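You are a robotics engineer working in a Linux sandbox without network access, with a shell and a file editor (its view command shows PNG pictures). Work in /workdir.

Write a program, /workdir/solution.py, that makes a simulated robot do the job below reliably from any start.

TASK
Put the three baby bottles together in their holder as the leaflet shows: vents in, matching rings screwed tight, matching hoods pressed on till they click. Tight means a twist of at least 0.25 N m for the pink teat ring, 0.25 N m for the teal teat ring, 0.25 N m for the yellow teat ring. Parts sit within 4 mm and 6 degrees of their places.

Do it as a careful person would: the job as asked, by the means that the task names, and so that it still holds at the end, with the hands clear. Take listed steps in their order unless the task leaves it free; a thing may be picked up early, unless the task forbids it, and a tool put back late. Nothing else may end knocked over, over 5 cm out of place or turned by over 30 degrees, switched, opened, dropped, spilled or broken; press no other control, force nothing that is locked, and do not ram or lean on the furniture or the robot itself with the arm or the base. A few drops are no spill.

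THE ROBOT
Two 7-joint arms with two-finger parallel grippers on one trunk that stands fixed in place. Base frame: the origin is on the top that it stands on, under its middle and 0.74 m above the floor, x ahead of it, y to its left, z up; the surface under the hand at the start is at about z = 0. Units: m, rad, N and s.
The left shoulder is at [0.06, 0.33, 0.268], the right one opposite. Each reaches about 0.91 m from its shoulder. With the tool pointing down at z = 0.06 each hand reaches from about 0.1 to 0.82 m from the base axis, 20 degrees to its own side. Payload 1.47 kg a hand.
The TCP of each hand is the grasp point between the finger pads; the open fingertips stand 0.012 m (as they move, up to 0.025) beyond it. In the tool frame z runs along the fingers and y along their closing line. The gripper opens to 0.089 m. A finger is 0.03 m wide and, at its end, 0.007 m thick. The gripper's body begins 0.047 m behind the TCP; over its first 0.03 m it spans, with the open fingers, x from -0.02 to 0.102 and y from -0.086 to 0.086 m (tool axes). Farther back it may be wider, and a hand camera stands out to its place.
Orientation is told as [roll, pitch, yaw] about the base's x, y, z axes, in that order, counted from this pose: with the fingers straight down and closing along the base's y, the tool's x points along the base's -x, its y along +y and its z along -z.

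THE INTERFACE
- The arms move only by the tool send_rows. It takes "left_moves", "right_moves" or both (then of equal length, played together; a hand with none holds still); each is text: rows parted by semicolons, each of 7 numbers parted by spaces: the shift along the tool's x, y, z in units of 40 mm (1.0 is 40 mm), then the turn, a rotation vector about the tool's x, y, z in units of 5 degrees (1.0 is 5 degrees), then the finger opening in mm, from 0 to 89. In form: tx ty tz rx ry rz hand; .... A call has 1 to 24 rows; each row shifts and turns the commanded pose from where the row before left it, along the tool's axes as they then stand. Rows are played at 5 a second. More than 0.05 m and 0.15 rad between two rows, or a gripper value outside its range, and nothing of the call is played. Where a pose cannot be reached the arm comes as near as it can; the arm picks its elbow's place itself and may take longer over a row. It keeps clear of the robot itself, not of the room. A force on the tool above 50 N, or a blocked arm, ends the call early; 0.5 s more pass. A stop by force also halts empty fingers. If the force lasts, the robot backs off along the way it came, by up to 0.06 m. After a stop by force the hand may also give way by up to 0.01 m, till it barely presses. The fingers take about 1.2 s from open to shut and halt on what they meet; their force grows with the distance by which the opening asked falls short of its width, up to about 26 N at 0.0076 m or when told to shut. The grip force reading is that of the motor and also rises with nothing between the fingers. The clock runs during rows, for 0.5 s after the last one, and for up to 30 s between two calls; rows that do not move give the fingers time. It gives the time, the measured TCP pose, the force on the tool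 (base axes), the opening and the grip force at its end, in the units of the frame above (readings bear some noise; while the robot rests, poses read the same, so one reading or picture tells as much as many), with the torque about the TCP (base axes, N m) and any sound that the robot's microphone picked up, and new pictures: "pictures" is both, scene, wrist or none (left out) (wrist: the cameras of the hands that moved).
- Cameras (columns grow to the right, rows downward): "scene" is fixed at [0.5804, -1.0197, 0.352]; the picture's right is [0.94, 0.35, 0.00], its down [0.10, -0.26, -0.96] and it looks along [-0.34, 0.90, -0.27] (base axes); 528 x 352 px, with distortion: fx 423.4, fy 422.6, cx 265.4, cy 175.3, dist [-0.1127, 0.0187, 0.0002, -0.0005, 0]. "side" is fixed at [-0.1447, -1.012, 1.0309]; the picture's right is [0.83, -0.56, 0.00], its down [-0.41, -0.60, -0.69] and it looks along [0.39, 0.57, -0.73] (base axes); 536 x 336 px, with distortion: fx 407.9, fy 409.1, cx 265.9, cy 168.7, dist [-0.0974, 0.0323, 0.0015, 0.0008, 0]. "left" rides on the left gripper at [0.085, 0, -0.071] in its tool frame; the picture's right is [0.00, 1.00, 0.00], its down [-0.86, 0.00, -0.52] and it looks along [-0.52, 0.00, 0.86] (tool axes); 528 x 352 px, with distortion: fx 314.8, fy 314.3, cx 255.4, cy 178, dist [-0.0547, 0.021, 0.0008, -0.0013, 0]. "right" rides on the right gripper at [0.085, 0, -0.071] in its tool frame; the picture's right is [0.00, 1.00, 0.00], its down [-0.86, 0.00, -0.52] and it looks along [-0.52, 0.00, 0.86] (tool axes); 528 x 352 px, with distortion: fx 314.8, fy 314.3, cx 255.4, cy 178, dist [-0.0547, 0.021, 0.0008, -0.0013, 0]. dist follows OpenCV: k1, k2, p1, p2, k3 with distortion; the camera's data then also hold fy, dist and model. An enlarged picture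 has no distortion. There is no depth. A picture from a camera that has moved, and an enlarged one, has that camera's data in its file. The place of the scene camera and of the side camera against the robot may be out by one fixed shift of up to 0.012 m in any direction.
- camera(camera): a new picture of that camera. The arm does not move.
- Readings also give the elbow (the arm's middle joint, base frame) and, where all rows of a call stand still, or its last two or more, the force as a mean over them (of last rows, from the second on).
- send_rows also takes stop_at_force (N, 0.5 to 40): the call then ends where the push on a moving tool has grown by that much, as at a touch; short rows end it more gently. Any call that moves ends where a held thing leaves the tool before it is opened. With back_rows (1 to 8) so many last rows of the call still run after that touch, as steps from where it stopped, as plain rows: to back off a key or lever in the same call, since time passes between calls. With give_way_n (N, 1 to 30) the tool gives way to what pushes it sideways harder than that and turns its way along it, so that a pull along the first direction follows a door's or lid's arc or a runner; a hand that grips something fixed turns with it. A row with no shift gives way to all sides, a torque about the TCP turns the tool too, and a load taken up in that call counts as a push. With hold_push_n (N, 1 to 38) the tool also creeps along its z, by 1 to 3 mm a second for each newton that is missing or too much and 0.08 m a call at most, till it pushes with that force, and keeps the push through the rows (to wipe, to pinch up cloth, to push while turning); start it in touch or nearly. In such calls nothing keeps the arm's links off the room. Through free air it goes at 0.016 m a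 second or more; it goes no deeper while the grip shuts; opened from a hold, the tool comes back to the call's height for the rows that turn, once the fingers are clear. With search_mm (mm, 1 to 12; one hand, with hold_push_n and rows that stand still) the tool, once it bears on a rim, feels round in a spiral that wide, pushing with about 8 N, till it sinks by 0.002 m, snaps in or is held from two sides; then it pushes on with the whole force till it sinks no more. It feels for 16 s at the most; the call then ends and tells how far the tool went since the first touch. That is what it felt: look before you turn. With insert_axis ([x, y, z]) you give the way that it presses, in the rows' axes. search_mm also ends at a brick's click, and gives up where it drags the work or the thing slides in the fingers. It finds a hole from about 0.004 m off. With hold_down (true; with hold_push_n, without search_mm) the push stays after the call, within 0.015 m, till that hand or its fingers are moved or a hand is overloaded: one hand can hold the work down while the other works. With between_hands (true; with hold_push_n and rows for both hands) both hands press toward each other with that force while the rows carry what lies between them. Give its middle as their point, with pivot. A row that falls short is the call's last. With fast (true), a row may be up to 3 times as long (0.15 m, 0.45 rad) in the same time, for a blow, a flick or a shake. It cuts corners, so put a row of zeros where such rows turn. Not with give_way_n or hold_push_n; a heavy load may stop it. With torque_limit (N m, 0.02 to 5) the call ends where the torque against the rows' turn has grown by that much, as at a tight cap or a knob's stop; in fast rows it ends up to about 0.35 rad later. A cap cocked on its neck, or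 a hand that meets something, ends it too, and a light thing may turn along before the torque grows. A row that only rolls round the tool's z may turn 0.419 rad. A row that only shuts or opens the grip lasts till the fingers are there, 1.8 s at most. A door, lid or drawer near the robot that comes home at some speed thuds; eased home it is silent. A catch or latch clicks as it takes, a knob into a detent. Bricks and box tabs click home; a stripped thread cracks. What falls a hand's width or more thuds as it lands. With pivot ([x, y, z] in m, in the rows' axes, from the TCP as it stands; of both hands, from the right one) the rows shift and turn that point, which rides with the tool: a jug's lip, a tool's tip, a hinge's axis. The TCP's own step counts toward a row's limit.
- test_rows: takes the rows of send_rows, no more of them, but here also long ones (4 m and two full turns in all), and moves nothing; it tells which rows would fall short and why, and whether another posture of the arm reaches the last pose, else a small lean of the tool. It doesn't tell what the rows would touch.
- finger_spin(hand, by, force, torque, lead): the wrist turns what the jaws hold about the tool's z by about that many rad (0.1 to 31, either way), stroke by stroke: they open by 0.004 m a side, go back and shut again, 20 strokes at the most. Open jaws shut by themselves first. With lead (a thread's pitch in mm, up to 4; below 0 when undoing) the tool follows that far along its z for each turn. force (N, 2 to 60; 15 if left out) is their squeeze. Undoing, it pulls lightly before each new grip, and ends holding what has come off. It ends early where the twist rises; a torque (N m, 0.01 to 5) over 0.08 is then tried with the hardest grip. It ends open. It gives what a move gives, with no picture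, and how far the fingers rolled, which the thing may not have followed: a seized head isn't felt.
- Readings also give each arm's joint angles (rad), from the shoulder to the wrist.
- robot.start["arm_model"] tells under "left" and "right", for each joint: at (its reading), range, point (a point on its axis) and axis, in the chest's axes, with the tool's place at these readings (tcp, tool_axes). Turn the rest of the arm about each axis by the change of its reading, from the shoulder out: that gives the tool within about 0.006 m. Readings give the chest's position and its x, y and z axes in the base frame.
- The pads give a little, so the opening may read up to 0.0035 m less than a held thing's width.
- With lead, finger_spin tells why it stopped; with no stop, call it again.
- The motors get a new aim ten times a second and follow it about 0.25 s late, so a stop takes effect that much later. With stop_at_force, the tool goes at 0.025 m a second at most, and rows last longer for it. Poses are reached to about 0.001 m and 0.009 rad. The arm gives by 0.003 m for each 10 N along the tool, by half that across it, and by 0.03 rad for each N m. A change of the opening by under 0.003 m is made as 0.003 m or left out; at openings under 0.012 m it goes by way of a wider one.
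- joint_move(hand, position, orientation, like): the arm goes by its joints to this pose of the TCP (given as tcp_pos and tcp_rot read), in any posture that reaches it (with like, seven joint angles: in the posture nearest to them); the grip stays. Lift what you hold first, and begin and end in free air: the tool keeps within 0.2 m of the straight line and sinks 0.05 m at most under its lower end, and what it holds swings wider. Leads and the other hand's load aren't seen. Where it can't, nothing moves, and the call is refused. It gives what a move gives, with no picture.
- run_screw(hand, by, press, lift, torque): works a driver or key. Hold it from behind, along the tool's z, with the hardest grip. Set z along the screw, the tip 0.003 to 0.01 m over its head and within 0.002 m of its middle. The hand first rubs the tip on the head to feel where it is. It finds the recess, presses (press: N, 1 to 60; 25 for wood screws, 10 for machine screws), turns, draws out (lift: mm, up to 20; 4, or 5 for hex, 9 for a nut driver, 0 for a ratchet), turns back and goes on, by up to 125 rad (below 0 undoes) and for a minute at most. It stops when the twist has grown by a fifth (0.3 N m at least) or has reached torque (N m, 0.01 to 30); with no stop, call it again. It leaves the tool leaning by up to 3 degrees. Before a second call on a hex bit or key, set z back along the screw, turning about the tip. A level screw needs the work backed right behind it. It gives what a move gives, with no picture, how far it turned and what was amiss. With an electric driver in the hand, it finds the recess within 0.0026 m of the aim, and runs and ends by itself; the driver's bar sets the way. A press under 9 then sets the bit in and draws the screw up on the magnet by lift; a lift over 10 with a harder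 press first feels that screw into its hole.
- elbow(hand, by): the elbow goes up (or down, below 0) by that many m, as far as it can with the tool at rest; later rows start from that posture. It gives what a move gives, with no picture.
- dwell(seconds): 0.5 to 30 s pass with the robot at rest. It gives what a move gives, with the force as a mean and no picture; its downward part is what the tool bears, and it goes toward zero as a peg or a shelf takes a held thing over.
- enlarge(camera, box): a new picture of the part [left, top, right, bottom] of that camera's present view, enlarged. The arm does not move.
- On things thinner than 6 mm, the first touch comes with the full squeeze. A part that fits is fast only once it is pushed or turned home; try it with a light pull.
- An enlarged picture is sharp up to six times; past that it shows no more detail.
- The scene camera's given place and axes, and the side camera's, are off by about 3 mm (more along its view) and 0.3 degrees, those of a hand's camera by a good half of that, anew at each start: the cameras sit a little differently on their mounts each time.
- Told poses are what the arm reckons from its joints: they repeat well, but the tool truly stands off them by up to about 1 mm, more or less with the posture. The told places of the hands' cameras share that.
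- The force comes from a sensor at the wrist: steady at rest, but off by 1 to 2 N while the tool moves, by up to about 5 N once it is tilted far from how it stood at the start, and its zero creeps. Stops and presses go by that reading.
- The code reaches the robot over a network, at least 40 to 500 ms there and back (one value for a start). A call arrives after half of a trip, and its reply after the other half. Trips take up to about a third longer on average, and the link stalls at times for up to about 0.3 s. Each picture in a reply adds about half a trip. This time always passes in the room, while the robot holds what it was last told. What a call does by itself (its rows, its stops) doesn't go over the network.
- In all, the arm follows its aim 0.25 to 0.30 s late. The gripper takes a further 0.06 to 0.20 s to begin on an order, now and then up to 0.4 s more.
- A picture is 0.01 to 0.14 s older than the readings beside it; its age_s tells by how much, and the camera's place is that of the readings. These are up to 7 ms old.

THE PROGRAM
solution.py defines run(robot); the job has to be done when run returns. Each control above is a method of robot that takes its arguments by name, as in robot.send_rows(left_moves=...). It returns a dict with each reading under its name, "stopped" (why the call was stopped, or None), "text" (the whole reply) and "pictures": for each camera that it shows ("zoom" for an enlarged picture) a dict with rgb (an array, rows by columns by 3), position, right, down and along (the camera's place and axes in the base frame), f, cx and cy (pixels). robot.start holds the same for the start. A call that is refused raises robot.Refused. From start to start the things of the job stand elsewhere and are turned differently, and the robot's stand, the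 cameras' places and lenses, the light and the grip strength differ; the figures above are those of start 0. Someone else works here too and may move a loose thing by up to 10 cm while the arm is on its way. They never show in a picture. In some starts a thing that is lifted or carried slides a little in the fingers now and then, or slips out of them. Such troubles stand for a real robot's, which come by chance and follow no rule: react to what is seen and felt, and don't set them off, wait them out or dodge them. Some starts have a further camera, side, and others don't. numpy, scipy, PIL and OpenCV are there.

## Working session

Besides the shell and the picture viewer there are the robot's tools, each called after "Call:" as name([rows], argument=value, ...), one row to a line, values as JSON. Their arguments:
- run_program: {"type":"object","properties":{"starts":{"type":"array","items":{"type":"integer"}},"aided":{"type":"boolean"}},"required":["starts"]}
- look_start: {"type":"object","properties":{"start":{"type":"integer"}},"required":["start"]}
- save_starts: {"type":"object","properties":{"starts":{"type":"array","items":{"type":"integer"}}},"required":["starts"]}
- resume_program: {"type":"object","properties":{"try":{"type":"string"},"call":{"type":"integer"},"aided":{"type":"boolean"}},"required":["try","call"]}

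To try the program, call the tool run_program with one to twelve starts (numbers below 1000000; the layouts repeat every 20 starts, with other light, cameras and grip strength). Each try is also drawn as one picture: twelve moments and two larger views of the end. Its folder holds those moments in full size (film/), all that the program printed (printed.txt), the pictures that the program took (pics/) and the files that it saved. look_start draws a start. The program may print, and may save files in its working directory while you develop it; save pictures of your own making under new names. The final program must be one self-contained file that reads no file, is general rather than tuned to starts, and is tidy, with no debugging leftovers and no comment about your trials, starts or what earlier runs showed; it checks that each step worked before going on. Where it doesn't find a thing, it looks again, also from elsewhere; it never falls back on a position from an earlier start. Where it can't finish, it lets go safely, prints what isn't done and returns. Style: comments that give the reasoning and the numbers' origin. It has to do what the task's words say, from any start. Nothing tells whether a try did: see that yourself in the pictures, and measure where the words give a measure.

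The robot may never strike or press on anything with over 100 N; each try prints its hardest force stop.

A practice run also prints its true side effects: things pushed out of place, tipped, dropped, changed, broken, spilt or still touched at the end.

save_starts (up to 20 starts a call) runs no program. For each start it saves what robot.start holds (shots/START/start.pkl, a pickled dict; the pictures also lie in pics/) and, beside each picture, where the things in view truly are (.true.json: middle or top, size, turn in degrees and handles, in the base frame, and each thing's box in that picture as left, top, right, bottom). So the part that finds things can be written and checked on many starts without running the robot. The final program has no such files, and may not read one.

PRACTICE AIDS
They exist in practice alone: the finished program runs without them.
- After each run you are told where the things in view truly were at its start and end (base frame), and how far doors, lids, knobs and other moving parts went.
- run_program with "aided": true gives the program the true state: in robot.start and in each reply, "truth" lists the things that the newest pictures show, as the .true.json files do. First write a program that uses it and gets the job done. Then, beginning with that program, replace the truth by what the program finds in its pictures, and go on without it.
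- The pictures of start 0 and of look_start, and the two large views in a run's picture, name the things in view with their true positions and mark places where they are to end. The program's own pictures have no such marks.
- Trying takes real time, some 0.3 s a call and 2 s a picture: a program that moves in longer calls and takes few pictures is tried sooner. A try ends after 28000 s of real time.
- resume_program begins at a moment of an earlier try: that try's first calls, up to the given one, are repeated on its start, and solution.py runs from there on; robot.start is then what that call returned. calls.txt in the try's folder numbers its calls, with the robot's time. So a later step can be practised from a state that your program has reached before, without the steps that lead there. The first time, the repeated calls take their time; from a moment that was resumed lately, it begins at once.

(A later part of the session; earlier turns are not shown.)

```bash
cd /workdir; cat src/50_motion.py
```

```text
# ----------------------------------------------------------------------------- moving


class Trouble(Exception):
    """A step did not work; whoever catches this looks again and tries anew."""


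class Replan(Trouble):
    """Things are about where they were, but the plan won't do; no survey is needed."""


class Mast(Fixture):
    """The clamp and pole between the arms, triangulated from pictures, and ample room for the head
    on top of the pole. Its x is the base's -y."""
    BOXES = [((0, 0, 0.04), (0.052, 0.052, 0.05), 0), ((0, -0.028, 0.10), (0.03, 0.105, 0.025), 0),
             ((0, -0.095, 0.46), (0.02, 0.02, 0.38), 0.253), ((0, -0.13, 0.98), (0.11, 0.20, 0.24), 0)]


class Unseen(Fixture):
    """Until the leaflet is found, the far side of the table counts as taken up to above its height."""
    BOXES = [((0.85, 0, 0), (0.27, 1, 0.29), 0), ((0.85, 0, 0), (0.37, 1, 0.19), 0)]


class Scene:
    """What is believed to be where."""

    def __init__(self):
        self.parts = [Part(shape, "blue" if shape is VENT else colour) for shape in SHAPES for colour in COLOURS]
        self.stacks = {colour: [] for colour in COLOURS}  # the parts in each well, from the bottom up
        self.holder = self.stand = self.leaflet = None
        self.mast = Mast(yaw=-np.pi / 2)
        self.crowded = []  # points round which the hands have lacked room

    def things(self):
        return [part for part in self.parts if part.seen] + [f for f in (self.holder, self.stand, self.leaflet) if f]

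    def loose(self):
        return [part for part in self.parts if not any(part in stack for stack in self.stacks.values())]

    def seat(self, part, colour):
        """The part as it would sit next in a well."""
        stack = self.stacks[colour]
        below = stack[-1].base if stack else self.holder.well(colour)
        return part.copy([below[0], below[1], part.shape.seat], UP)

    def fits(self, part, colour):
        """Does a part come next in a well?"""
        return part.colour in (colour, "blue") and SHAPES.index(part.shape) == len(self.stacks[colour])

    def under(self, colour):
        return [self.holder, *self.stacks[colour]]

    def distance(self, points, skip=()):
        """From each point to the nearest thing, up to 0.15 m; the table itself is not counted."""
        far_side = self.leaflet.wall_distance(points) if self.leaflet else Unseen().distance(points)
        out = np.minimum(np.minimum(self.mast.distance(points), far_side), 0.15)
        low = points[..., 2] < 0.36
        for thing in self.things():
            if thing not in skip:
                out[low] = np.minimum(out[low], thing.distance(points[low]))
        return out


def sphere_gaps(a, ra, b, rb):
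    """Least gap between two sets of spheres, for each of the leading index's cases."""
    a, b = a.astype(np.float32), b.astype(np.float32)
    square = (a * a).sum(-1)[..., None] + (b * b).sum(-1)[..., None, :] - 2 * a @ np.swapaxes(b, -1, -2)
    return (np.sqrt(np.maximum(square, 0)) - (ra[:, None] + rb).astype(np.float32)).min((-1, -2))


class Mover:
    """The robot's two arms: where they are, what they hold, and how to move them safely."""

    THING_GAP, ROBOT_GAP = 0.025, 0.025  # kept on the way from one place to the next
    TRAVEL_HEIGHT = 0.14  # above any loose part, even one that someone has moved meanwhile

    def __init__(self, robot, scene):
        self.robot, self.scene, self.state = robot, scene, robot.start
        chest = np.array(robot.start["chest position"])
        self.arms = {h: Arm(robot.start["arm_model"][h], chest) for h in HANDS}
        self.aim = {h: self.pose(h) for h in HANDS}  # the commanded pose, which rows start from
        self.asked = {h: self.opening(h) for h in HANDS}  # the commanded opening
        self.load = {h: None for h in HANDS}  # the part in the hand, placed in the tool's frame
        self.unreached = {h: [] for h in HANDS}  # postures from which the robot would not go on
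        self.heard = ""  # the sounds so far
        self.random = np.random.default_rng(0)

    # --- readings

    def pose(self, hand):
        R = Rotation.from_euler("xyz", self.state[hand + "_tcp_rot"]).as_matrix() @ TOOL_DOWN
        return np.array(self.state[hand + "_tcp_pos"]), R

    def joints(self, hand):
        return np.array(self.state[hand + "_joint angles"])

    def opening(self, hand):
        return self.state[hand + "_opening"]

    def force(self, hand):
        return np.array(self.state[hand + "_wrist_force"])

    def call(self, name, **arguments):
        self.state = getattr(self.robot, name)(**arguments)
        self.heard += str(self.state.get("heard") or "")

    # --- clearances

    def tool_spheres(self, hand):
        spheres = hand_spheres(self.opening(hand))
        return np.vstack([spheres, self.load[hand].spheres()]) if self.load[hand] else spheres

    def body(self, hand, q=None):
        """The spheres of an arm as it stands, or in a posture."""
        centres, radii = self.arms[hand].spheres(self.joints(hand) if q is None else q, self.tool_spheres(hand))
        return centres[0], radii

    def robot_gap(self, hand, centres, radii, beside=None):
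        """Least gap to the arm's own earlier links and to the other arm (or the spheres given for it)."""
        link = np.append(self.arms[hand].link, np.full(len(radii) - len(ARM_SPHERES), 8))
        gap = sphere_gaps(centres, radii, *(beside or self.body(other(hand))))
        # The spheres are some 5 mm fatter than the links, which shows where the arm folds up;
        # from its own column, though, the robot keeps 10 mm more than they do.
        for late, early, leeway in ((link >= 5, link <= 1, -0.003), (link >= 5, link == 2, 0.012),
                                    (link == 8, (link == 3) | (link == 4), 0.012)):
            gap = np.minimum(gap, leeway + sphere_gaps(centres[:, late], radii[late], centres[:, early], radii[early]))
        return gap

    def gaps(self, hand, q, spheres, skip=(), beside=None):
        """For each posture: least gap to the things, to the table and to the robot."""
        centres, radii = self.arms[hand].spheres(q, spheres)
        moving = np.append(self.arms[hand].link >= 2, np.ones(len(spheres), bool))
        things = (self.scene.distance(centres[:, moving], skip) - radii[moving]).min(1)
        table = (centres[:, moving, 2] - radii[moving]).min(1)
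        return things, table, self.robot_gap(hand, centres, radii, beside)

    def slack(self, hand, q):
        """By how much each posture is clear enough for travelling. The elbow has to be up, too:
        joint_move swaps a posture in which it rises by less than about a quarter for another one."""
        things, table, robot = self.gaps(hand, q, self.tool_spheres(hand))
        return np.minimum.reduce([things - self.THING_GAP, (table - self.TRAVEL_HEIGHT) / 3, robot - self.ROBOT_GAP,
                                  (self.arms[hand].elbow_rise(q) - 0.28) / 10])

    # --- travelling by the joints

    def route(self, hand, goal):
        """Postures that lead to the goal in straight joint moves (a two-tree random search), or None."""
        start = self.joints(hand)
        at_ends = self.slack(hand, np.array([start, goal]))

        def between(a, b):
            return a + (b - a) * np.linspace(0, 1, int(np.abs(b - a).max() / 0.04) + 2)[:, None]

        def fine(q):
            # An end may itself be tight; the demand then grows with the distance from it.
            allowed = [s - 0.003 + 0.02 * np.abs(q - e).max(1) for s, e in zip(at_ends, (start, goal))]
            return self.slack(hand, q) >= np.minimum(0, np.minimum(*allowed))

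        def grow(tree, towards):
            near = int(np.argmin(norm((np.array([q for q, _ in tree]) - towards) * JOINT_WEIGHTS)))
            line = between(tree[near][0], towards)
            good = fine(line)
            steps = len(line) - 1 if good.all() else np.argmin(good) - 3
            if steps > 0:
                tree.append((line[steps], near))
            return good.all()

        def branch(tree):
            path, i = [], len(tree) - 1
            while i is not None:
                path.append(tree[i][0])
                i = tree[i][1]
            return path

        trees = [(start, None)], [(goal, None)]
        joined = grow(trees[0], goal)
        for attempt in range(500):
            if joined:
                break
            a, b = trees[attempt % 2], trees[1 - attempt % 2]
            # The tight spots are at the ends, so half of the samples lie round one of them.
            sample = start + (goal - start) * np.clip(self.random.uniform(-0.5, 1.5, 1 + 6 * (attempt % 3 == 0)), 0, 1)
            sample += self.random.normal(size=7) * [1, 1, 0.4, 1, 0.6, 1, 1] * min(0.25 + attempt / 150, 0.8)
            sample[1] -= 0.3  # leaning back draws the hand in and up
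            sample[5] = max(sample[5], min(start[5], goal[5], 0.4))  # the wrist is not flipped without need
            limits = self.arms[hand].limits
            grow(a, np.clip(sample, limits[:, 0] + 0.2, limits[:, 1] - 0.15))
            joined = grow(b, a[-1][0])
        if not joined:
            return None
        path = branch(trees[0])[::-1] + branch(trees[1])[1:] if len(trees[1]) > 1 else branch(trees[0])[::-1]
        if norm(path[-1] - goal) > 1e-9:
            path.append(goal)
        short = [0]
        while short[-1] < len(path) - 1:
            short.append(next(j for j in range(len(path) - 1, short[-1], -1)
                              if j == short[-1] + 1 or fine(between(path[short[-1]], path[j])).all()))
        return [path[i] for i in short]

    def legs(self, hand, a, b, bow):
        """Split a joint move till each leg is one that joint_move takes as it is: the tool within
        bow of its chord (0.2 m are allowed) and 0.035 m under its lower end (0.05 m are allowed).
        It also tips a load the shortest way from its first slant to its last, whatever the joints do."""
        share = np.linspace(0, 1, 11)[:, None]
        p, R = self.arms[hand].pose(a + (b - a) * share)
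        chord, slant = (x[0] + (x[-1] - x[0]) * share for x in (p, R[:, 2]))
        if (norm(p - chord).max() < bow and p[:, 2].min() > min(p[0, 2], p[-1, 2]) - 0.035
                and not (self.load[hand] and (angle_between(R[:, 2], slant).max() > 0.08 or abs(b[6] - a[6]) > 2.5))):
            return [b]
        return self.legs(hand, a, (a + b) / 2, bow) + self.legs(hand, (a + b) / 2, b, bow)

    def travel(self, hand, goal):
        """Go to a posture along a checked route; False if there is none. Where the robot refuses a
        leg or takes another posture than the one asked, a new route is sought from there."""
        for attempt in range(4):
            path = self.route(hand, goal)
            if path is None:
                return False
            legs = [q for a, b in zip(path, path[1:]) for q in self.legs(hand, a, b, 0.15 / (1 + 2 * attempt))]
            if all(self.leg(hand, q) for q in legs):
                return True
        return False

    def leg(self, hand, q):
        """One joint move. With a load the robot refuses some, near a straight wrist; the tool is then
        led along the same path by rows. Tells whether the arm has come to about that posture."""
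        arm, start = self.arms[hand], self.joints(hand)
        p, R = arm.pose(q)
        try:
            self.call("joint_move", hand=hand, position=p.tolist(), like=q.tolist(),
                      orientation=Rotation.from_matrix(R @ TOOL_DOWN).as_euler("xyz").tolist())
        except self.robot.Refused:
            if not self.load[hand]:
                return False
            count = int(np.abs(q - start) @ [1, 1, 1, 1, 0.4, 0.4, 0.4] / 0.04) + 2  # within a row's limits
            self.trace(hand, list(zip(*arm.pose(np.linspace(start, q, count)[1:]))))
        now, axes = self.pose(hand)
        there = not self.state["stopped"] and norm(now - p) < 0.005 and norm(turn_between(axes, R)) < 0.05
        self.aim[hand] = (p, R) if there else (now, axes)
        if self.state["stopped"]:
            raise Trouble(f"the {hand} arm was stopped: {self.state['stopped']}")
        return there and np.abs(self.joints(hand) - q).max() < 0.5

    def parked(self, hand):
        """Out to the side, with the tool down."""
        arm = self.arms[hand]
        return np.array([arm.side * arm.axes[0, 2] * 1.35, -0.35, 0, 2.05, 0, 1.44, np.clip(self.joints(hand)[6], -2.5, 2.5)])

    def park(self, hand):
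        return np.abs(self.joints(hand) - self.parked(hand)).max() < 0.2 or self.travel(hand, self.parked(hand))

    def use(self, hand):
        """Get the other arm out of this one's way, this one giving way first if it has to."""
        if not (self.park(other(hand)) or (self.park(hand) and self.park(other(hand)))):
            raise Trouble(f"no clear way for the {other(hand)} arm")

    # --- moving by rows

    def trace(self, hand, poses, **options):
        """Lead the tool through poses, one a row. Gives why the call stopped, or None."""
        for first in range(0, len(poses), 24):
            chain, lines = [self.aim[hand]] + poses[first:first + 24], []
            for (p0, R0), (p, R) in zip(chain, chain[1:]):
                numbers = [*((p - p0) @ R0 / 0.04), *(np.degrees(turn_between(R0, R)) / 5), self.asked[hand] * 1000]
                lines.append(" ".join(f"{n:.5f}" for n in numbers))
            self.call("send_rows", **{hand + "_moves": ";".join(lines)}, **options)
            # After a stop or a held push, the robot's aim is about where the tool is.
            self.aim[hand] = self.pose(hand) if self.state["stopped"] or "hold_push_n" in options else chain[-1]
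            if self.state["stopped"]:
                return self.state["stopped"]

    def rows(self, hand, p=None, R=None, step=0.025, least=1, **options):
        """Move the tool straight to (p, R), by step or 0.1 rad a row at the most."""
        p0, R0 = self.aim[hand]
        shift, spin = np.zeros(3) if p is None else p - p0, np.zeros(3) if R is None else turn_between(R0, R)
        count = int(max(least, np.ceil(norm(shift) / step), np.ceil(norm(spin) / 0.1)))
        return self.trace(hand, [(p0 + shift * k, R0 @ turn(spin * k)) for k in np.arange(1, count + 1) / count], **options)

    def slide(self, hand, p, R=None, **options):
        """A straight move that has to get there. Rows that the robot can't follow end short silently."""
        R = self.aim[hand][1] if R is None else R
        for _ in range(3):  # after a stop the aim is known only to a few mm, which a second go makes up
            stopped = self.rows(hand, p, R, **options)
            now, axes = self.pose(hand)
            if not stopped and norm(now - p) < 0.0015 and norm(turn_between(axes, R)) < 0.02:
                return
            self.aim[hand] = now, axes
            if stopped or norm(now - p) > 0.02:
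                break
        if stopped:
            raise Trouble(f"the {hand} hand was stopped: {stopped}")
        if norm(now - p) > 0.003 or norm(turn_between(axes, R)) > 0.05:
            self.unreached[hand].append(self.joints(hand))
            raise Replan(f"the {hand} hand can't get there")

    def grip(self, hand, opening):
        self.asked[hand] = min(opening, FULLY_OPEN)
        self.rows(hand)

    def press(self, hand, newtons, free, deepest):
        """Push down with a force, free being the reading in the air, but not below the TCP height
        deepest. The arm gives 0.3 mm a newton; 1.5 mm a row keeps the push from overshooting."""
        for _ in range(5):
            short = newtons - (self.force(hand)[2] - free)
            if abs(short) < 1.5 or (short > 0 and self.pose(hand)[0][2] < deepest):
                break
            self.rows(hand, self.aim[hand][0] - UP * np.clip(short * 0.0003, -0.012, 0.004), step=0.0015)
```

```bash
cd /workdir; cat src/60_eyes.py
```

```text
# ----------------------------------------------------------------------------- looking


class Eyes:
    """Keeps the scene up to date with the hand cameras, which see best and can be taken anywhere."""

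    # For the left arm: the camera's place, and the bearing and slant of its view in degrees.
    # With their mirror images, these views show the table from both sides, past the arms' feet.
    SURVEY = [((0.22, 0.50, 0.50), 0, 20), ((0.42, 0.52, 0.48), 180, 28), ((0.48, 0.33, 0.50), -90, 15),
              ((0.42, 0.14, 0.48), 180, 28), ((0.20, 0.12, 0.50), 0, 22)]
    NOOKS = [(0.0, 0.55), (0.0, 0.15), (0.55, 0.3), (0.55, 0.65), (0.25, 0.72), (0.45, 0.05), (-0.08, 0.33)]
    ENOUGH = 40  # points of an outline, 3 pixels apart, to tell by whether a thing is there

    def __init__(self, mover):
        self.mover, self.scene = mover, mover.scene
        self.mounts = {hand: np.zeros(6) for hand in HANDS}
        self.calibrated = False

    # --- taking views

    def view(self, hand, depth=2.0):
        """A picture, with the robot blanked out as far as it is nearer than depth. A part in the
        hand is measured, and then blanked out too."""
        mover, (p, R) = self.mover, self.mover.pose(hand)
        view = View(mover.robot.camera(camera=hand)["pictures"][hand], p, R, self.mounts[hand])
        pad, tip = mover.opening(hand) / 2 - 0.001, finger_reach(mover.opening(hand)) + 0.0015
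        for side in (-1, 1):
            finger = [(x, side * (pad + out), tip - back) for x in (-0.0165, 0.0165)
                      for out, back in ((0, 0), (0.01, 0), (0, 0.07), (0.02, 0.04), (0.04, 0.07))]
            fill(view.labels, view.project(p + finger @ R.T), UNKNOWN)
        hold = mover.load[hand]
        if hold:
            if hold.shape is HOOD:  # its thin wall gives in the grip
                hold.pinch[1] = max(1 - mover.opening(hand) / hold.width, 0)
            view.labels[view.mask(self.measure_load(view, hold, p, R))] = UNKNOWN
        for arm in HANDS:
            centres, radii = mover.body(arm)
            near = norm(centres - view.position) - radii < depth
            if arm == hand:
                near[len(ARM_SPHERES) - 4:] = False  # its own wrist is behind the camera
            view.hide(centres[near], radii[near])
        self.set_backdrop(view)
        return view

    def set_backdrop(self, view):
        for thing in filter(None, (self.scene.mast, self.scene.leaflet)):
            view.backdrop |= view.mask(thing)

    @staticmethod
    def measure_load(view, hold, p, R):
        """Where the part now sits in the fingers. Mostly it has stayed put; only if its outline is
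        not there is it sought further off, and swung about the pads. A round face shows the same
        ellipse at two slants, so the further it is to have swung, the better that has to fit."""
        best = hold.carried(p, R, slide=0.001)
        grip, axis = best.at(hold.z), best.axis
        fit([view], [best], reaches=(0.003, 0.002, 0.0015))
        most = max(edge_support([view], best) + 0.15, 0.45)
        for swing in (0, 0.25, -0.25, 0.55, -0.55) if most < 0.9 else ():
            part = hold.carried(p, R)
            part.move(np.zeros(3), R[:, 1] * swing)
            part.move(grip - part.at(hold.z))
            fit([view], [part], reaches=(0.012, 0.008, 0.006, 0.004, 0.003, 0.002, 0.0015))
            support = edge_support([view], part) - 0.7 * angle_between(part.axis, axis)
            if support > most:
                best, most = part, support
        hold.base, hold.axis = (best.base - p) @ R, best.axis @ R
        return best

    def look_from(self, hand, places, alongs, rolls=(0, 0.3, -0.3, 0.6, -0.6)):
        """Take a camera to the handiest of these places. Gives a list of one view, or of none."""
        mover, rolls = self.mover, np.array(rolls)
        mover.use(hand)
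        poses = [camera_poses(place, along, rolls) for place, along in zip(places, alongs)]
        q, index = mover.arms[hand].solve(*(np.concatenate(column) for column in zip(*poses)), swivels=(0, 0.6, -0.6))
        cost = norm((q - mover.joints(hand)) * JOINT_WEIGHTS) + np.abs(q[:, 2]) + 3 * np.abs(rolls[index % len(rolls)])
        clear = mover.slack(hand, q) >= 0 if len(q) else []
        return [self.view(hand)] if any(mover.travel(hand, q[i]) for i in [i for i in np.argsort(cost) if clear[i]][:3]) else []

    def look_at(self, point, bearings, slants=(0.5, 0.25), distances=(0.38,)):
        """One view of a point along one of the bearings, if either camera can get it."""
        things = [thing for thing in self.scene.things() if thing.distance(point[None])[0] > 0.003]
        for slant, hand in itertools.product(slants, HANDS[::1 if point[1] > 0 else -1]):
            alongs = [heading(bearing) * np.sin(slant) - UP * np.cos(slant) for bearing in bearings]
            sights = [(point - along * far, along) for along in alongs for far in distances
                      if not hidden(point[None], point - along * far, things)[0]]
            views = self.look_from(hand, *zip(*sights), rolls=(0, 0.5, -0.5, 1.2, -1.2, np.pi)) if sights else []
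            if views:
                return views
        return []

    def look_round(self, point):
        """Views of a point from three sides."""
        first = self.mover.random.uniform(0, 2.1)
        return [view for k in range(3) for view in self.look_at(point, first + 2.1 * k + np.array([0, 0.5, -0.5]))]

    # --- the whole table

    def survey(self):
        """Look the table over, and bring the scene into line with what shows."""
        scene, mover, views = self.scene, self.mover, []
        for hand in sorted(HANDS, key=lambda hand: -norm(mover.joints(hand) - mover.parked(hand))):
            side = mover.arms[hand].side
            for place, bearing, slant in self.SURVEY:
                along = heading(side * np.radians(bearing)) * np.sin(np.radians(slant)) - UP * np.cos(np.radians(slant))
                views += self.look_from(hand, [np.array(place) * [1, side, 1]], [along])
        self.find_fixtures(views)
        self.check_parts(views)
        find_parts(views, self.missing(), scene.things())
        if not self.calibrated:
            fit(views, [thing for thing in scene.things() if thing is not scene.leaflet], scene.things(),
                reaches=(0.008, 0.006, 0.005, 0.004, 0.003, 0.003), calibrate=True)
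            self.calibrated = True
        if scene.holder.order is None:
            self.read_holder(views)
        self.search(views)

    def find_fixtures(self, views):
        scene = self.scene
        scene.leaflet = find_fixture(views, Leaflet) or scene.leaflet
        for view in views:
            self.set_backdrop(view)
        others = [thing for thing in scene.things() if thing not in (scene.holder, scene.stand)]
        if scene.holder:
            self.follow_holder(views)
        else:
            scene.holder = find_fixture(views, Holder, others)
        if not scene.holder:
            for y in (0.2, -0.2):
                views += self.look_round(np.array([0.25, y, 0.0]))
            scene.holder = find_fixture(views, Holder, others)
        if not scene.holder:
            raise Trouble("the holder is not to be seen")
        scene.stand = find_fixture(views, Stand, others + [scene.holder]) or scene.stand

    def follow_holder(self, views):
        """Fit the holder anew, or find it if it has been moved; what is in it goes along."""
        scene, holder = self.scene, self.scene.holder
        before, others = Holder(holder.base, holder.yaw), [thing for thing in scene.things() if thing is not holder]
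        fit(views, [holder], others)
        if edge_support(views, holder, others) < 0.5:
            found = find_fixture(views, Holder, [thing for thing in others if isinstance(thing, Fixture)]) or before
            holder.base, holder.yaw = found.base, before.yaw + wrap(2 * (found.yaw - before.yaw)) / 2
        if norm(holder.base - before.base) + 0.1 * abs(holder.yaw - before.yaw) > 0.003:
            for part in itertools.chain(*scene.stacks.values()):
                part.base = holder.to_world((part.base - before.base) @ before.axes)

    def check_parts(self, views):
        """Forget the places of the parts that are no longer there."""
        for part in self.scene.loose():
            part.seen = part.seen and self.shows(views, part)
        for stack in self.scene.stacks.values():
            while stack and self.stack_shows(views, stack) is False:
                part = stack.pop()
                part.seen = part.fast = False

    def find_in_wells(self, views):
        """A missing part may be in its seat, where little of it shows."""
        scene = self.scene
        for part, colour in itertools.product(scene.loose(), COLOURS):
            if not part.seen and scene.fits(part, colour):
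                seat = scene.seat(part, colour)
                if self.stack_shows(views, scene.stacks[colour] + [seat], least=0.5):
                    part.put(seat)
                    scene.stacks[colour].append(part)

    def shows(self, views, part, within=0.03):
        """Fit a part where it is believed to be. Is it there?"""
        others, fitted = [thing for thing in self.scene.things() if thing is not part], part.copy()
        fitted.resting = part.resting
        fit(views, [fitted], others)
        amount, sure = evidence(views, fitted)
        there = amount > 0.15 and sure > 0.5 and edge_support(views, fitted, others) > 0.3
        if there and norm(fitted.middle - part.middle) < within:
            part.put(fitted)
            return True
        return False

    def stack_shows(self, views, stack, least=0.3):
        """The same for the parts in a well, which has 2 mm of play. The one on top has to show its
        outline; None if too little of that is in sight to tell."""
        others, fitted = [thing for thing in self.scene.things() if thing not in stack], [part.copy() for part in stack]
        fit(views, fitted, others, reaches=(0.007, 0.004, 0.003, 0.002), together=True)
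        counts = [edge_counts(views, part, others + fitted) for part in fitted]
        top_shows = counts[-1][1] >= self.ENOUGH
        near, looked = counts[-1] if top_shows else np.sum(counts, 0)
        if looked < self.ENOUGH:
            return None
        shift = (fitted[0].base - stack[0].base) * [1, 1, 0]
        if len(views) == 1:  # the more one view slants, the less it tells about the distance
            sight = unit(stack[-1].middle - views[0].position) * [1, 1, 0]
            shift -= sight * (shift @ sight)
        if near < least * looked or norm(shift) > 0.006:
            return False
        for part in stack:
            part.base = part.base + shift
        return True if top_shows else None

    def missing(self):
        held = [hold.part for hold in self.mover.load.values() if hold]
        return [part for part in self.scene.parts if not part.seen and part not in held]

    def search(self, views):
        """Find the parts whose places are unknown: in the views at hand, then from round where they
        were last, then in the nooks that those views show badly."""
        last = [part.middle * [1, 1, 0] for part in self.missing() if part.base.any()]
        nooks = [np.array([x, side * y, 0.0]) for side in (1, -1) for x, y in self.NOOKS]
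        for spots in ([], last, nooks):
            if self.missing():
                for spot in spots:
                    views += self.look_round(spot) if spots is last else self.look_at(spot, np.arange(8) * np.pi / 4)
                self.find_in_wells(views)
                find_parts(views, self.missing(), self.scene.things())
                find_parts(views, self.missing(), self.scene.things(), resting=False)

    def read_holder(self, views):
        """The labels are on one of the holder's long sides; look at either till they can be read."""
        holder = self.scene.holder
        for aside, side in itertools.product((0, 0.5, -0.5), (1, -1)):
            holder.order = read_labels(views, holder)
            if holder.order:
                return
            bearings = holder.yaw - side * np.pi / 2 + aside + np.array([0, 0.25, -0.25])
            views += self.look_at(holder.to_world([0, side * 0.042, 0.016]), bearings, (0.7, 0.5, 0.35), (0.36, 0.3, 0.44))
        raise Trouble("the holder's labels can't be read")

    # --- close by

    def close_view(self, hand, point):
        p, R = self.mover.pose(hand)
        return self.view(hand, depth=norm(point - p - R @ CAMERA_AT) + 0.02)

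    def well_shows(self, view, colour):
        """Is a well's stack where it is believed to be, or else the holder? None if neither is in sight."""
        scene, holder = self.scene, self.scene.holder
        shown = self.stack_shows([view], scene.stacks[colour]) if scene.stacks[colour] else None
        if shown is not None:
            return shown
        fitted, others = Holder(holder.base, holder.yaw), [thing for thing in scene.things() if thing is not holder]
        fit([view], [fitted], others, reaches=(0.007, 0.004, 0.003))
        near, looked = edge_counts([view], fitted, others)
        if looked < self.ENOUGH:
            return None
        if near < 0.4 * looked or norm(fitted.base - holder.base) > 0.008:
            return False
        if not scene.stacks[colour]:
            holder.base, holder.yaw = fitted.base, fitted.yaw
        return True

    def check_round(self, view, point):
        """Make sure that nothing within the hand's sweep of a point has come or gone."""
        things = self.scene.things()
        gone = [part for part in self.scene.loose() if part.seen and norm((part.middle - point)[:2]) < 0.15
                and np.subtract(*view.votes(part)) < -0.3]
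        come = [centre for paint in PAINT.values() for area, centre in strays(view, paint, things)
                if area > 6e-4 and norm((view.on_plane(centre, 0.03) - point)[:2]) < 0.15]
        if gone or come:
            raise Trouble("something has been moved")
```

```bash
cd /workdir; cat src/70_plans.py
```

```text
# ----------------------------------------------------------------------------- planning

# A way to have the hand at a part. part: as it then stands; (p, R): the tool's pose there;
# back, q: the corners of the empty hand's path from p back to where it hovers, and its postures;
# lift, q_lifted: the corners of the loaded hand's path from p on, and the posture at its end.
Way = namedtuple("Way", "cost hand hold part p R opening back q lift q_lifted")

SPINS = np.radians(np.arange(0, 360, 15))
LEANS = np.radians([0, 180] + [sign * lean for lean in (15, 30, 40, 50, 60, 72, 87, 110, 135) for sign in (-1, 1)])


def way_back(p, R, opening, slant=None):
    """The empty hand comes in along its own axis over the last 65 mm, which takes the fingertips
    past the tallest part. Gives where that begins and where it hovers before, at travel height,
    both counted from p. Unless a slant is given, it comes down so that the part stays in view."""
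    spheres, near = hand_spheres(opening), -0.065 * R[..., 2]
    slant = unit(UP - R[..., 2] if slant is None else slant)
    lowest = (p + near)[..., 2] + (R[..., 2, :] @ spheres[:, :3].T - spheres[:, 3]).min(-1)
    rise = np.maximum((Mover.TRAVEL_HEIGHT - lowest) / np.maximum(slant[..., 2], 0.5), 0.03)
    return np.stack([near, near + slant * rise[..., None]])


def stations(corners):
    """Points along the lines between corners, closer at each line's start."""
    return np.stack([corners[0]] + [a + (b - a) * k for a, b in zip(corners, corners[1:]) for k in (0.15, 0.35, 0.6, 1)], -2)


def arc(p, R, centre, angles):
    """Poses swung clockwise, as seen from above, about the upright through centre."""
    swing = turn(-UP * np.asarray(angles)[:, None])
    return centre + (swing @ (p - centre)[..., None, :, None])[..., 0], swing @ R[..., None, :, :]


class Planner:
    """Chooses hands, holds and postures for the scene as it stands. A cost of 1 is as bad as a
    tool that leans by 1 rad. The arm that is not being planned for is taken as parked.
    whim: a random cost of up to this much for each hold, so that a failed plan is not repeated."""

    CROWD = 0.2  # m: how far from its work a leaning hand can meet a loose part

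    def __init__(self, mover, whim=0.0):
        self.mover, self.scene, self.whim, self.known = mover, mover.scene, whim, {}

    def along(self, hand, q, p, R, spheres, skip, close):
        """Follow paths (p, R)[path, station] from postures q. Gives the postures and a cost at each
        station, infinite where it won't do. The things in close are those being worked on, whose
        places are known to a millimetre; the others get 2.5 mm at least, and 20 mm if they can."""
        mover, arm, shape = self.mover, self.mover.arms[hand], p.shape[:2]
        p, R = p.reshape(-1, 3), np.broadcast_to(R, shape + (3, 3)).reshape(-1, 3, 3)
        q, good = arm.follow(p, R, np.repeat(q, shape[1], 0), steps=9)
        things, table, robot = mover.gaps(hand, q, spheres, [skip, *close], mover.body(other(hand), mover.parked(other(hand))))
        points = p[:, None] + spheres[:, :3] @ np.swapaxes(R, 1, 2)
        for thing in close:
            good &= (thing.distance(points) - spheres[:, 3]).min(1) > 0.001
        for posture in mover.unreached[hand]:
            good &= np.abs(q - posture).max(1) > 0.25
        good &= (things > 0.0025) & (table > 0.002) & (robot > 0.01) & (arm.room(q) > 0)
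        tight = np.clip(1 - np.array([things / 0.02, robot / 0.04, arm.room(q) / 0.3]), 0, 1)
        cost = np.where(good, [1.5, 1, 0.5] @ tight ** 2, np.inf).reshape(shape)
        q = q.reshape(shape + (7,))
        # Near a singular posture the joints race, and the robot would not follow as reckoned.
        cost[:, 1:] += np.where(np.abs(np.diff(q, axis=1)).max(2) > 0.6, np.inf, 0)
        return q, cost

    def ways(self, hand, hold, part, gape, under=(), lift=None, slant=None, spins=SPINS):
        """The ways for a hand to come to a part with its fingers wider by gape, and if a lift is
        given, to go along that with the part; the best first."""
        opening, shut = hold.width + gape, hand_spheres(hold.width)
        # Round an upright part the spins are squared to the holder, whose wells leave little room.
        p, R = hold.tool_poses(part, spins + self.scene.holder.yaw * (part.tilt < 0.1))
        points = p[:, None] + shut[:, :3] @ np.swapaxes(R, 1, 2)
        free = (np.minimum(self.scene.distance(points, [hold.part]), points[..., 2]) - shut[:, 3]).min(1) > 0.001
        q, index = self.mover.arms[hand].solve(p[free], R[free], (0, 0.7, -0.7), (1, -1)) if free.any() else ((), ())
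        if not len(q):
            return []
        p, R = p[free][index], R[free][index]
        back = way_back(p, R, opening, slant)
        postures, cost = self.along(hand, q, stations([p, *(p + back)]), R[:, None], hand_spheres(opening),
                                    hold.part, [part, *under])
        cost, lifted = cost.max(1), q
        if lift is not None:
            path, more = self.along(hand, q, stations([p + step for step in lift]), R[:, None], shut, hold.part, under)
            cost, lifted = np.maximum(cost, more.max(1)), path[:, -1]
        # Best are an upright tool, level jaws, an upright elbow, a plain wrist and a short way there.
        cost += angle_between(R[..., 2], -UP) ** 2 + 2 * R[:, 2, 1] ** 2 + np.abs(q) @ [0, 0, 0.15, 0, 0.08, 0, 0.03]
        cost += 0.04 * norm((q - self.mover.joints(hand)) * JOINT_WEIGHTS) + 30 * (0.02 - gape)
        cost += 0.5 * (q[:, 5] < 0.3) + self.whim * self.mover.random.uniform()
        return [Way(cost[i], hand, hold, part, p[i], R[i], opening, back[:, i], postures[i], lift, lifted[i])
                for i in np.argsort(cost) if cost[i] < np.inf]

    def gaps_along(self, part, path, skip):
        """A part's gaps to the other things as it is shifted along a path."""
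        spheres, steps = part.spheres(), np.vstack([np.linspace(a, b, 30) for a, b in zip(path, path[1:])])
        return (self.scene.distance(spheres[:, :3] + steps[:, None], skip) - spheres[:, 3]).min(1)

    def lifts(self, part, skip):
        """Paths that take a part up to travel height: straight up, or else drawn out from under
        something first."""
        spheres = part.spheres()
        top = UP * max(part.shape.entry + 0.05, Mover.TRAVEL_HEIGHT - (spheres[:, 2] - spheres[:, 3]).min())
        straight, paths = [0 * UP, top], []
        for path in [straight] + [[0 * UP, 0.008 * UP, 0.008 * UP + out, top + out] for far in (0.03, 0.06, 0.1)
                                  for out in far * heading(SPINS[::2])]:
            gaps = self.gaps_along(part, path, skip)
            if gaps.min() > min(0.003, gaps[0] - 0.001):
                if path is straight:
                    break
                paths.append((norm(path[2]) - 4 * min(gaps[-30:].min(), 0.012), path))
        return [path for _, path in sorted(paths, key=lambda pair: pair[0])[:5]] or [straight]

    def carrying(self, hand, hold, pose, under=()):
        """The ways to take a part up from a pose, which are also those to set it down there."""
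        if under and hold.shape is VENT:
            pose = self.over_rim(hold, pose)
            if pose.base[2] > VENT.seat + 0.025:  # that would be dropping it
                return []
        found = []
        for lift, gape in itertools.product(self.lifts(pose, [hold.part, *under]), (0.02, 0.011)):
            if not found or (found[0].cost > 1.5 and gape < 0.02):
                found = sorted(found + self.ways(hand, hold, pose, gape, under, lift), key=lambda way: way.cost)
        return found

    @staticmethod
    def over_rim(hold, seat):
        """The fingers reach below a vent's flange, so it is let go where they clear the bottle's
        rim by 3 mm, and slides home by its weight."""
        pads = hand_spheres(hold.width)
        pads = pads[pads[:, 2] > -0.02]
        lowest = seat.base[2] + ((pads[:, :3] - hold.base) @ hold.axis - pads[:, 3]).min()
        return seat.copy(seat.base + UP * max(BOTTLE.seat + BOTTLE.height + 0.003 - lowest, 0))

    def transfer(self, part, start, end, under=(), hold=Hold.by_waist):
        """Ways to pick a part up at start with a hold that also lets it be put at end, or None."""
        def options(hand, lean, pose, below):
            key = hand, hold, lean, part, pose
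                self.known[key] = self.carrying(hand, hold(part, lean), pose, below)

        def blind(lean):  # a vent whose flange faces the camera hides its tube
            return 0.8 * (part.shape is VENT and 0.4 < lean < 1.3)

        def least_cost(lean):
            return (abs(lean) - start.tilt) ** 2 + (abs(lean) - end.tilt) ** 2 + blind(lean)

        best, cost = None, 7.0
        for lean, hand in itertools.product(sorted(LEANS, key=least_cost), HANDS):
            # Between them the two ends always cost some 0.4 more than their leaning does.
            if least_cost(lean) + 0.4 < cost and self.known.get((hand, hold, lean, part, end), True):
                picks = options(hand, lean, start, ())
                puts = picks and options(hand, lean, end, under)
                if puts and picks[0].cost + puts[0].cost + blind(lean) < cost:
                    best, cost = picks, picks[0].cost + puts[0].cost + blind(lean)
        return best

    def table_poses(self, part):
        """Poses on free spots of the table that both arms reach; its usual way of resting first."""
        spots = np.array([(x, y, 0) for x in np.arange(0.14, 0.53, 0.025) for y in np.arange(-0.35, 0.36, 0.025)])
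        room = self.scene.distance(spots + 0.02 * UP, [part])
        score, chosen = np.minimum(room, 0.11) - 0.12 * norm(spots - [0.33, 0, 0]) - (room < 0.05), []
        for point in self.scene.crowded:
            score -= 0.2 * (norm((spots - point)[:, :2]) < self.CROWD)
        for i in np.argsort(-score):
            if score[i] > -0.5 and len(chosen) < 5 and all(norm(spots[i] - spot) > 0.1 for spot in chosen):
                chosen.append(spots[i])
        for tilt, spot in itertools.product(part.shape.rests[:1 if part.shape is VENT else 2], chosen):
            for towards in SPINS[::4] if tilt else [0]:
                pose = part.rested(tilt, towards, spot)
                if (self.scene.distance(pose.spheres()[:, :3], [part]) - pose.spheres()[:, 3]).min() > 0.015:
                    yield pose

    def direct(self, part, seat, under):
        return self.transfer(part, part, seat, under)

    def detour(self, part, seat, under, hold=Hold.by_waist):
        """Ways to pick a part up and lay it on the table so that it can be taken to its seat."""
        for pose in self.table_poses(part):
            picks = self.transfer(part, part, pose, hold=hold)
            if picks and self.transfer(part, pose, seat, under):
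                return picks

    def detour_by_tube(self, part, seat, under):
        return part.shape is VENT and self.detour(part, seat, under, Hold.by_tube)

    def clearing(self, work):
        """Ways to pick up the nearest loose part that may keep the hands from their work on another."""
        self.scene.crowded = [work.middle] + self.scene.crowded[:1]
        apart = {part: norm((part.middle - work.middle)[:2]) for part in self.scene.loose() if part.seen and part is not work}
        for part in sorted((part for part in apart if apart[part] < self.CROWD), key=apart.get):
            for pose in itertools.islice(self.table_poses(part), 12):
                picks = self.transfer(part, part, pose)
                if picks:
                    return picks

    def laying(self, hand, hold, seat=None, under=()):
        """Ways to lay a held part on the table; if possible so that it can be taken to its seat."""
        first = None
        for pose in self.table_poses(hold.part):
            puts = self.carrying(hand, hold, pose)
            if puts and (seat is None or self.transfer(hold.part, pose, seat, under)):
                return puts
            first = first or puts
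        return first

    def pushing(self, part, seat, under):
        """Ways to slide a part that lies against something out along its length, with the shut
        fingertips behind one end (or on a vent's cone), 12 mm above its axis."""
        ends = (1, 0.045 if part.shape is VENT else -0.024), (-1, part.shape.height + 0.024)
        for far, (sense, z) in itertools.product((0.05, 0.08, 0.11), ends if abs(part.axis[2]) < 0.6 else ()):
            shift = sense * far * unit(part.axis * [1, 1, 0])
            if (self.gaps_along(part, [0 * UP, shift], [part]).min() > -0.008
                    and self.transfer(part, part.copy(part.base + shift), seat, under)):
                stroke = shift * (1 + 0.01 / far)  # the fingers start 10 mm short of it
                ways = [way for hand in HANDS for lean in np.radians([-110, -87, -72, 72, 87, 110])
                        for way in self.ways(hand, Hold(part, lean, z, 0, finger_reach(0.012) + 0.012, 0.012), part, 0,
                                             lift=[0 * UP, stroke, shift + 0.01 * UP, shift + 0.12 * UP])]
                if ways:
                    return sorted(ways, key=lambda way: way.cost)

    def pressing(self, stack):
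        """Ways to bring the shut fingertips 5 mm over a hood's flat top; if the tool has to lean,
        their lower corner goes over the middle."""
        hood = stack[-1]
        holds = [Hold(hood, lean, HOOD.height, -0.012 * np.sign(lean), finger_reach(0.012) + 0.005, 0.012)
                 for lean in np.radians([0, -15, 15, -30, 30])]
        return sorted((way for hand in HANDS for hold in holds for way in self.ways(hand, hold, hood, 0, stack[:-1])),
                      key=lambda way: way.cost)

    def steadying(self, hand, stack):
        """Ways to hold a bottle from the side, midway between the holder and the ring. The camera
        is out of the other hand's way underneath, where it lets the tool lean by 60 degrees. Close
        to the robot it may have to go on top, or the hand may have to come in from the front."""
        found = {}
        for spins, slant in itertools.product((SPINS, SPINS + SPINS[1] / 2), (None, UP + heading(0))):
            for lean in np.radians([-60, -48, 60, 75, 88]) if len(found) < 30 else ():
                hold = Hold(stack[0], lean, 0.058, 0, 0.010, BOTTLE.waist[1])
                for way in self.ways(hand, hold, stack[0], 0.012, stack[1:], slant=slant, spins=spins):
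                    found.setdefault((lean, *way.p.round(5), round(way.q[0, 2] / 0.7)), way)  # one for each elbow
        return sorted(found.values(), key=lambda way: way.cost - 0.8 * way.hold.lean ** 2 + 0.5 * (way.hold.lean > 0))[:40]

    def screwing(self, stack):
        """A bottle spins in its well, so it takes both hands. Gives plans, the best first: (cost,
        the way of the hand that turns the ring, its stroke in rad, the way of the steadying hand)."""
        ring, plans, angles = stack[-1], [], np.arange(0, 2.1, 0.25)
        steadying = {hand: self.steadying(other(hand), stack) for hand in HANDS}
        for lean, hand in itertools.product(np.radians([0, -15, 15, -30, 30]), HANDS):
            hold = Hold.by_waist(ring, lean)
            ways = self.ways(hand, hold, ring, 0.012, stack[:-1])[:50] if steadying[hand] else []
            if not ways or (lean and len(plans) > 3):
                continue
            spheres = hand_spheres(ways[0].opening)
            p, R, back = (np.array([getattr(way, name) for way in ways]) for name in ("p", "R", "q"))
            stroke, cost = self.along(hand, back[:, 0], *arc(p, R, ring.base, angles), spheres, ring, stack[:-1])
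            centres, radii = self.padded(hand, np.concatenate([stroke, back], 1), spheres)
            for steady in steadying[hand]:
                theirs, their_radii = self.padded(steady.hand, steady.q, hand_spheres(steady.opening))
                gaps = sphere_gaps(centres, radii, theirs[0], their_radii)
                # The turning hand waits at its hover while the other comes in.
                waiting = sphere_gaps(centres[:, -1:], radii, theirs, their_radii).min(1)
                clear = (gaps[:, :len(angles)] > 0.002) & (cost < np.inf)
                length = angles[np.maximum(np.cumprod(clear, 1).sum(1) - 1, 0)]
                length *= (gaps[:, len(angles):].min(1) > 0.002) & (waiting > 0.005)
                total = [way.cost + steady.cost for way in ways] + 1.5 / np.maximum(length, 1e-3)
                best = np.argmin(total)
                if length[best] > 0:
                    plans.append((total[best], ways[best], length[best], steady))
        return sorted(plans, key=lambda plan: plan[0])

    def padded(self, hand, q, spheres):
        """An arm's spheres, those of its links 8 mm fatter: the robot places its elbow itself."""
        centres, radii = self.mover.arms[hand].spheres(q.reshape(-1, 7), spheres)
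        return centres.reshape(q.shape[:-1] + (-1, 3)), radii + 0.008 * (np.arange(len(radii)) < len(ARM_SPHERES))
```

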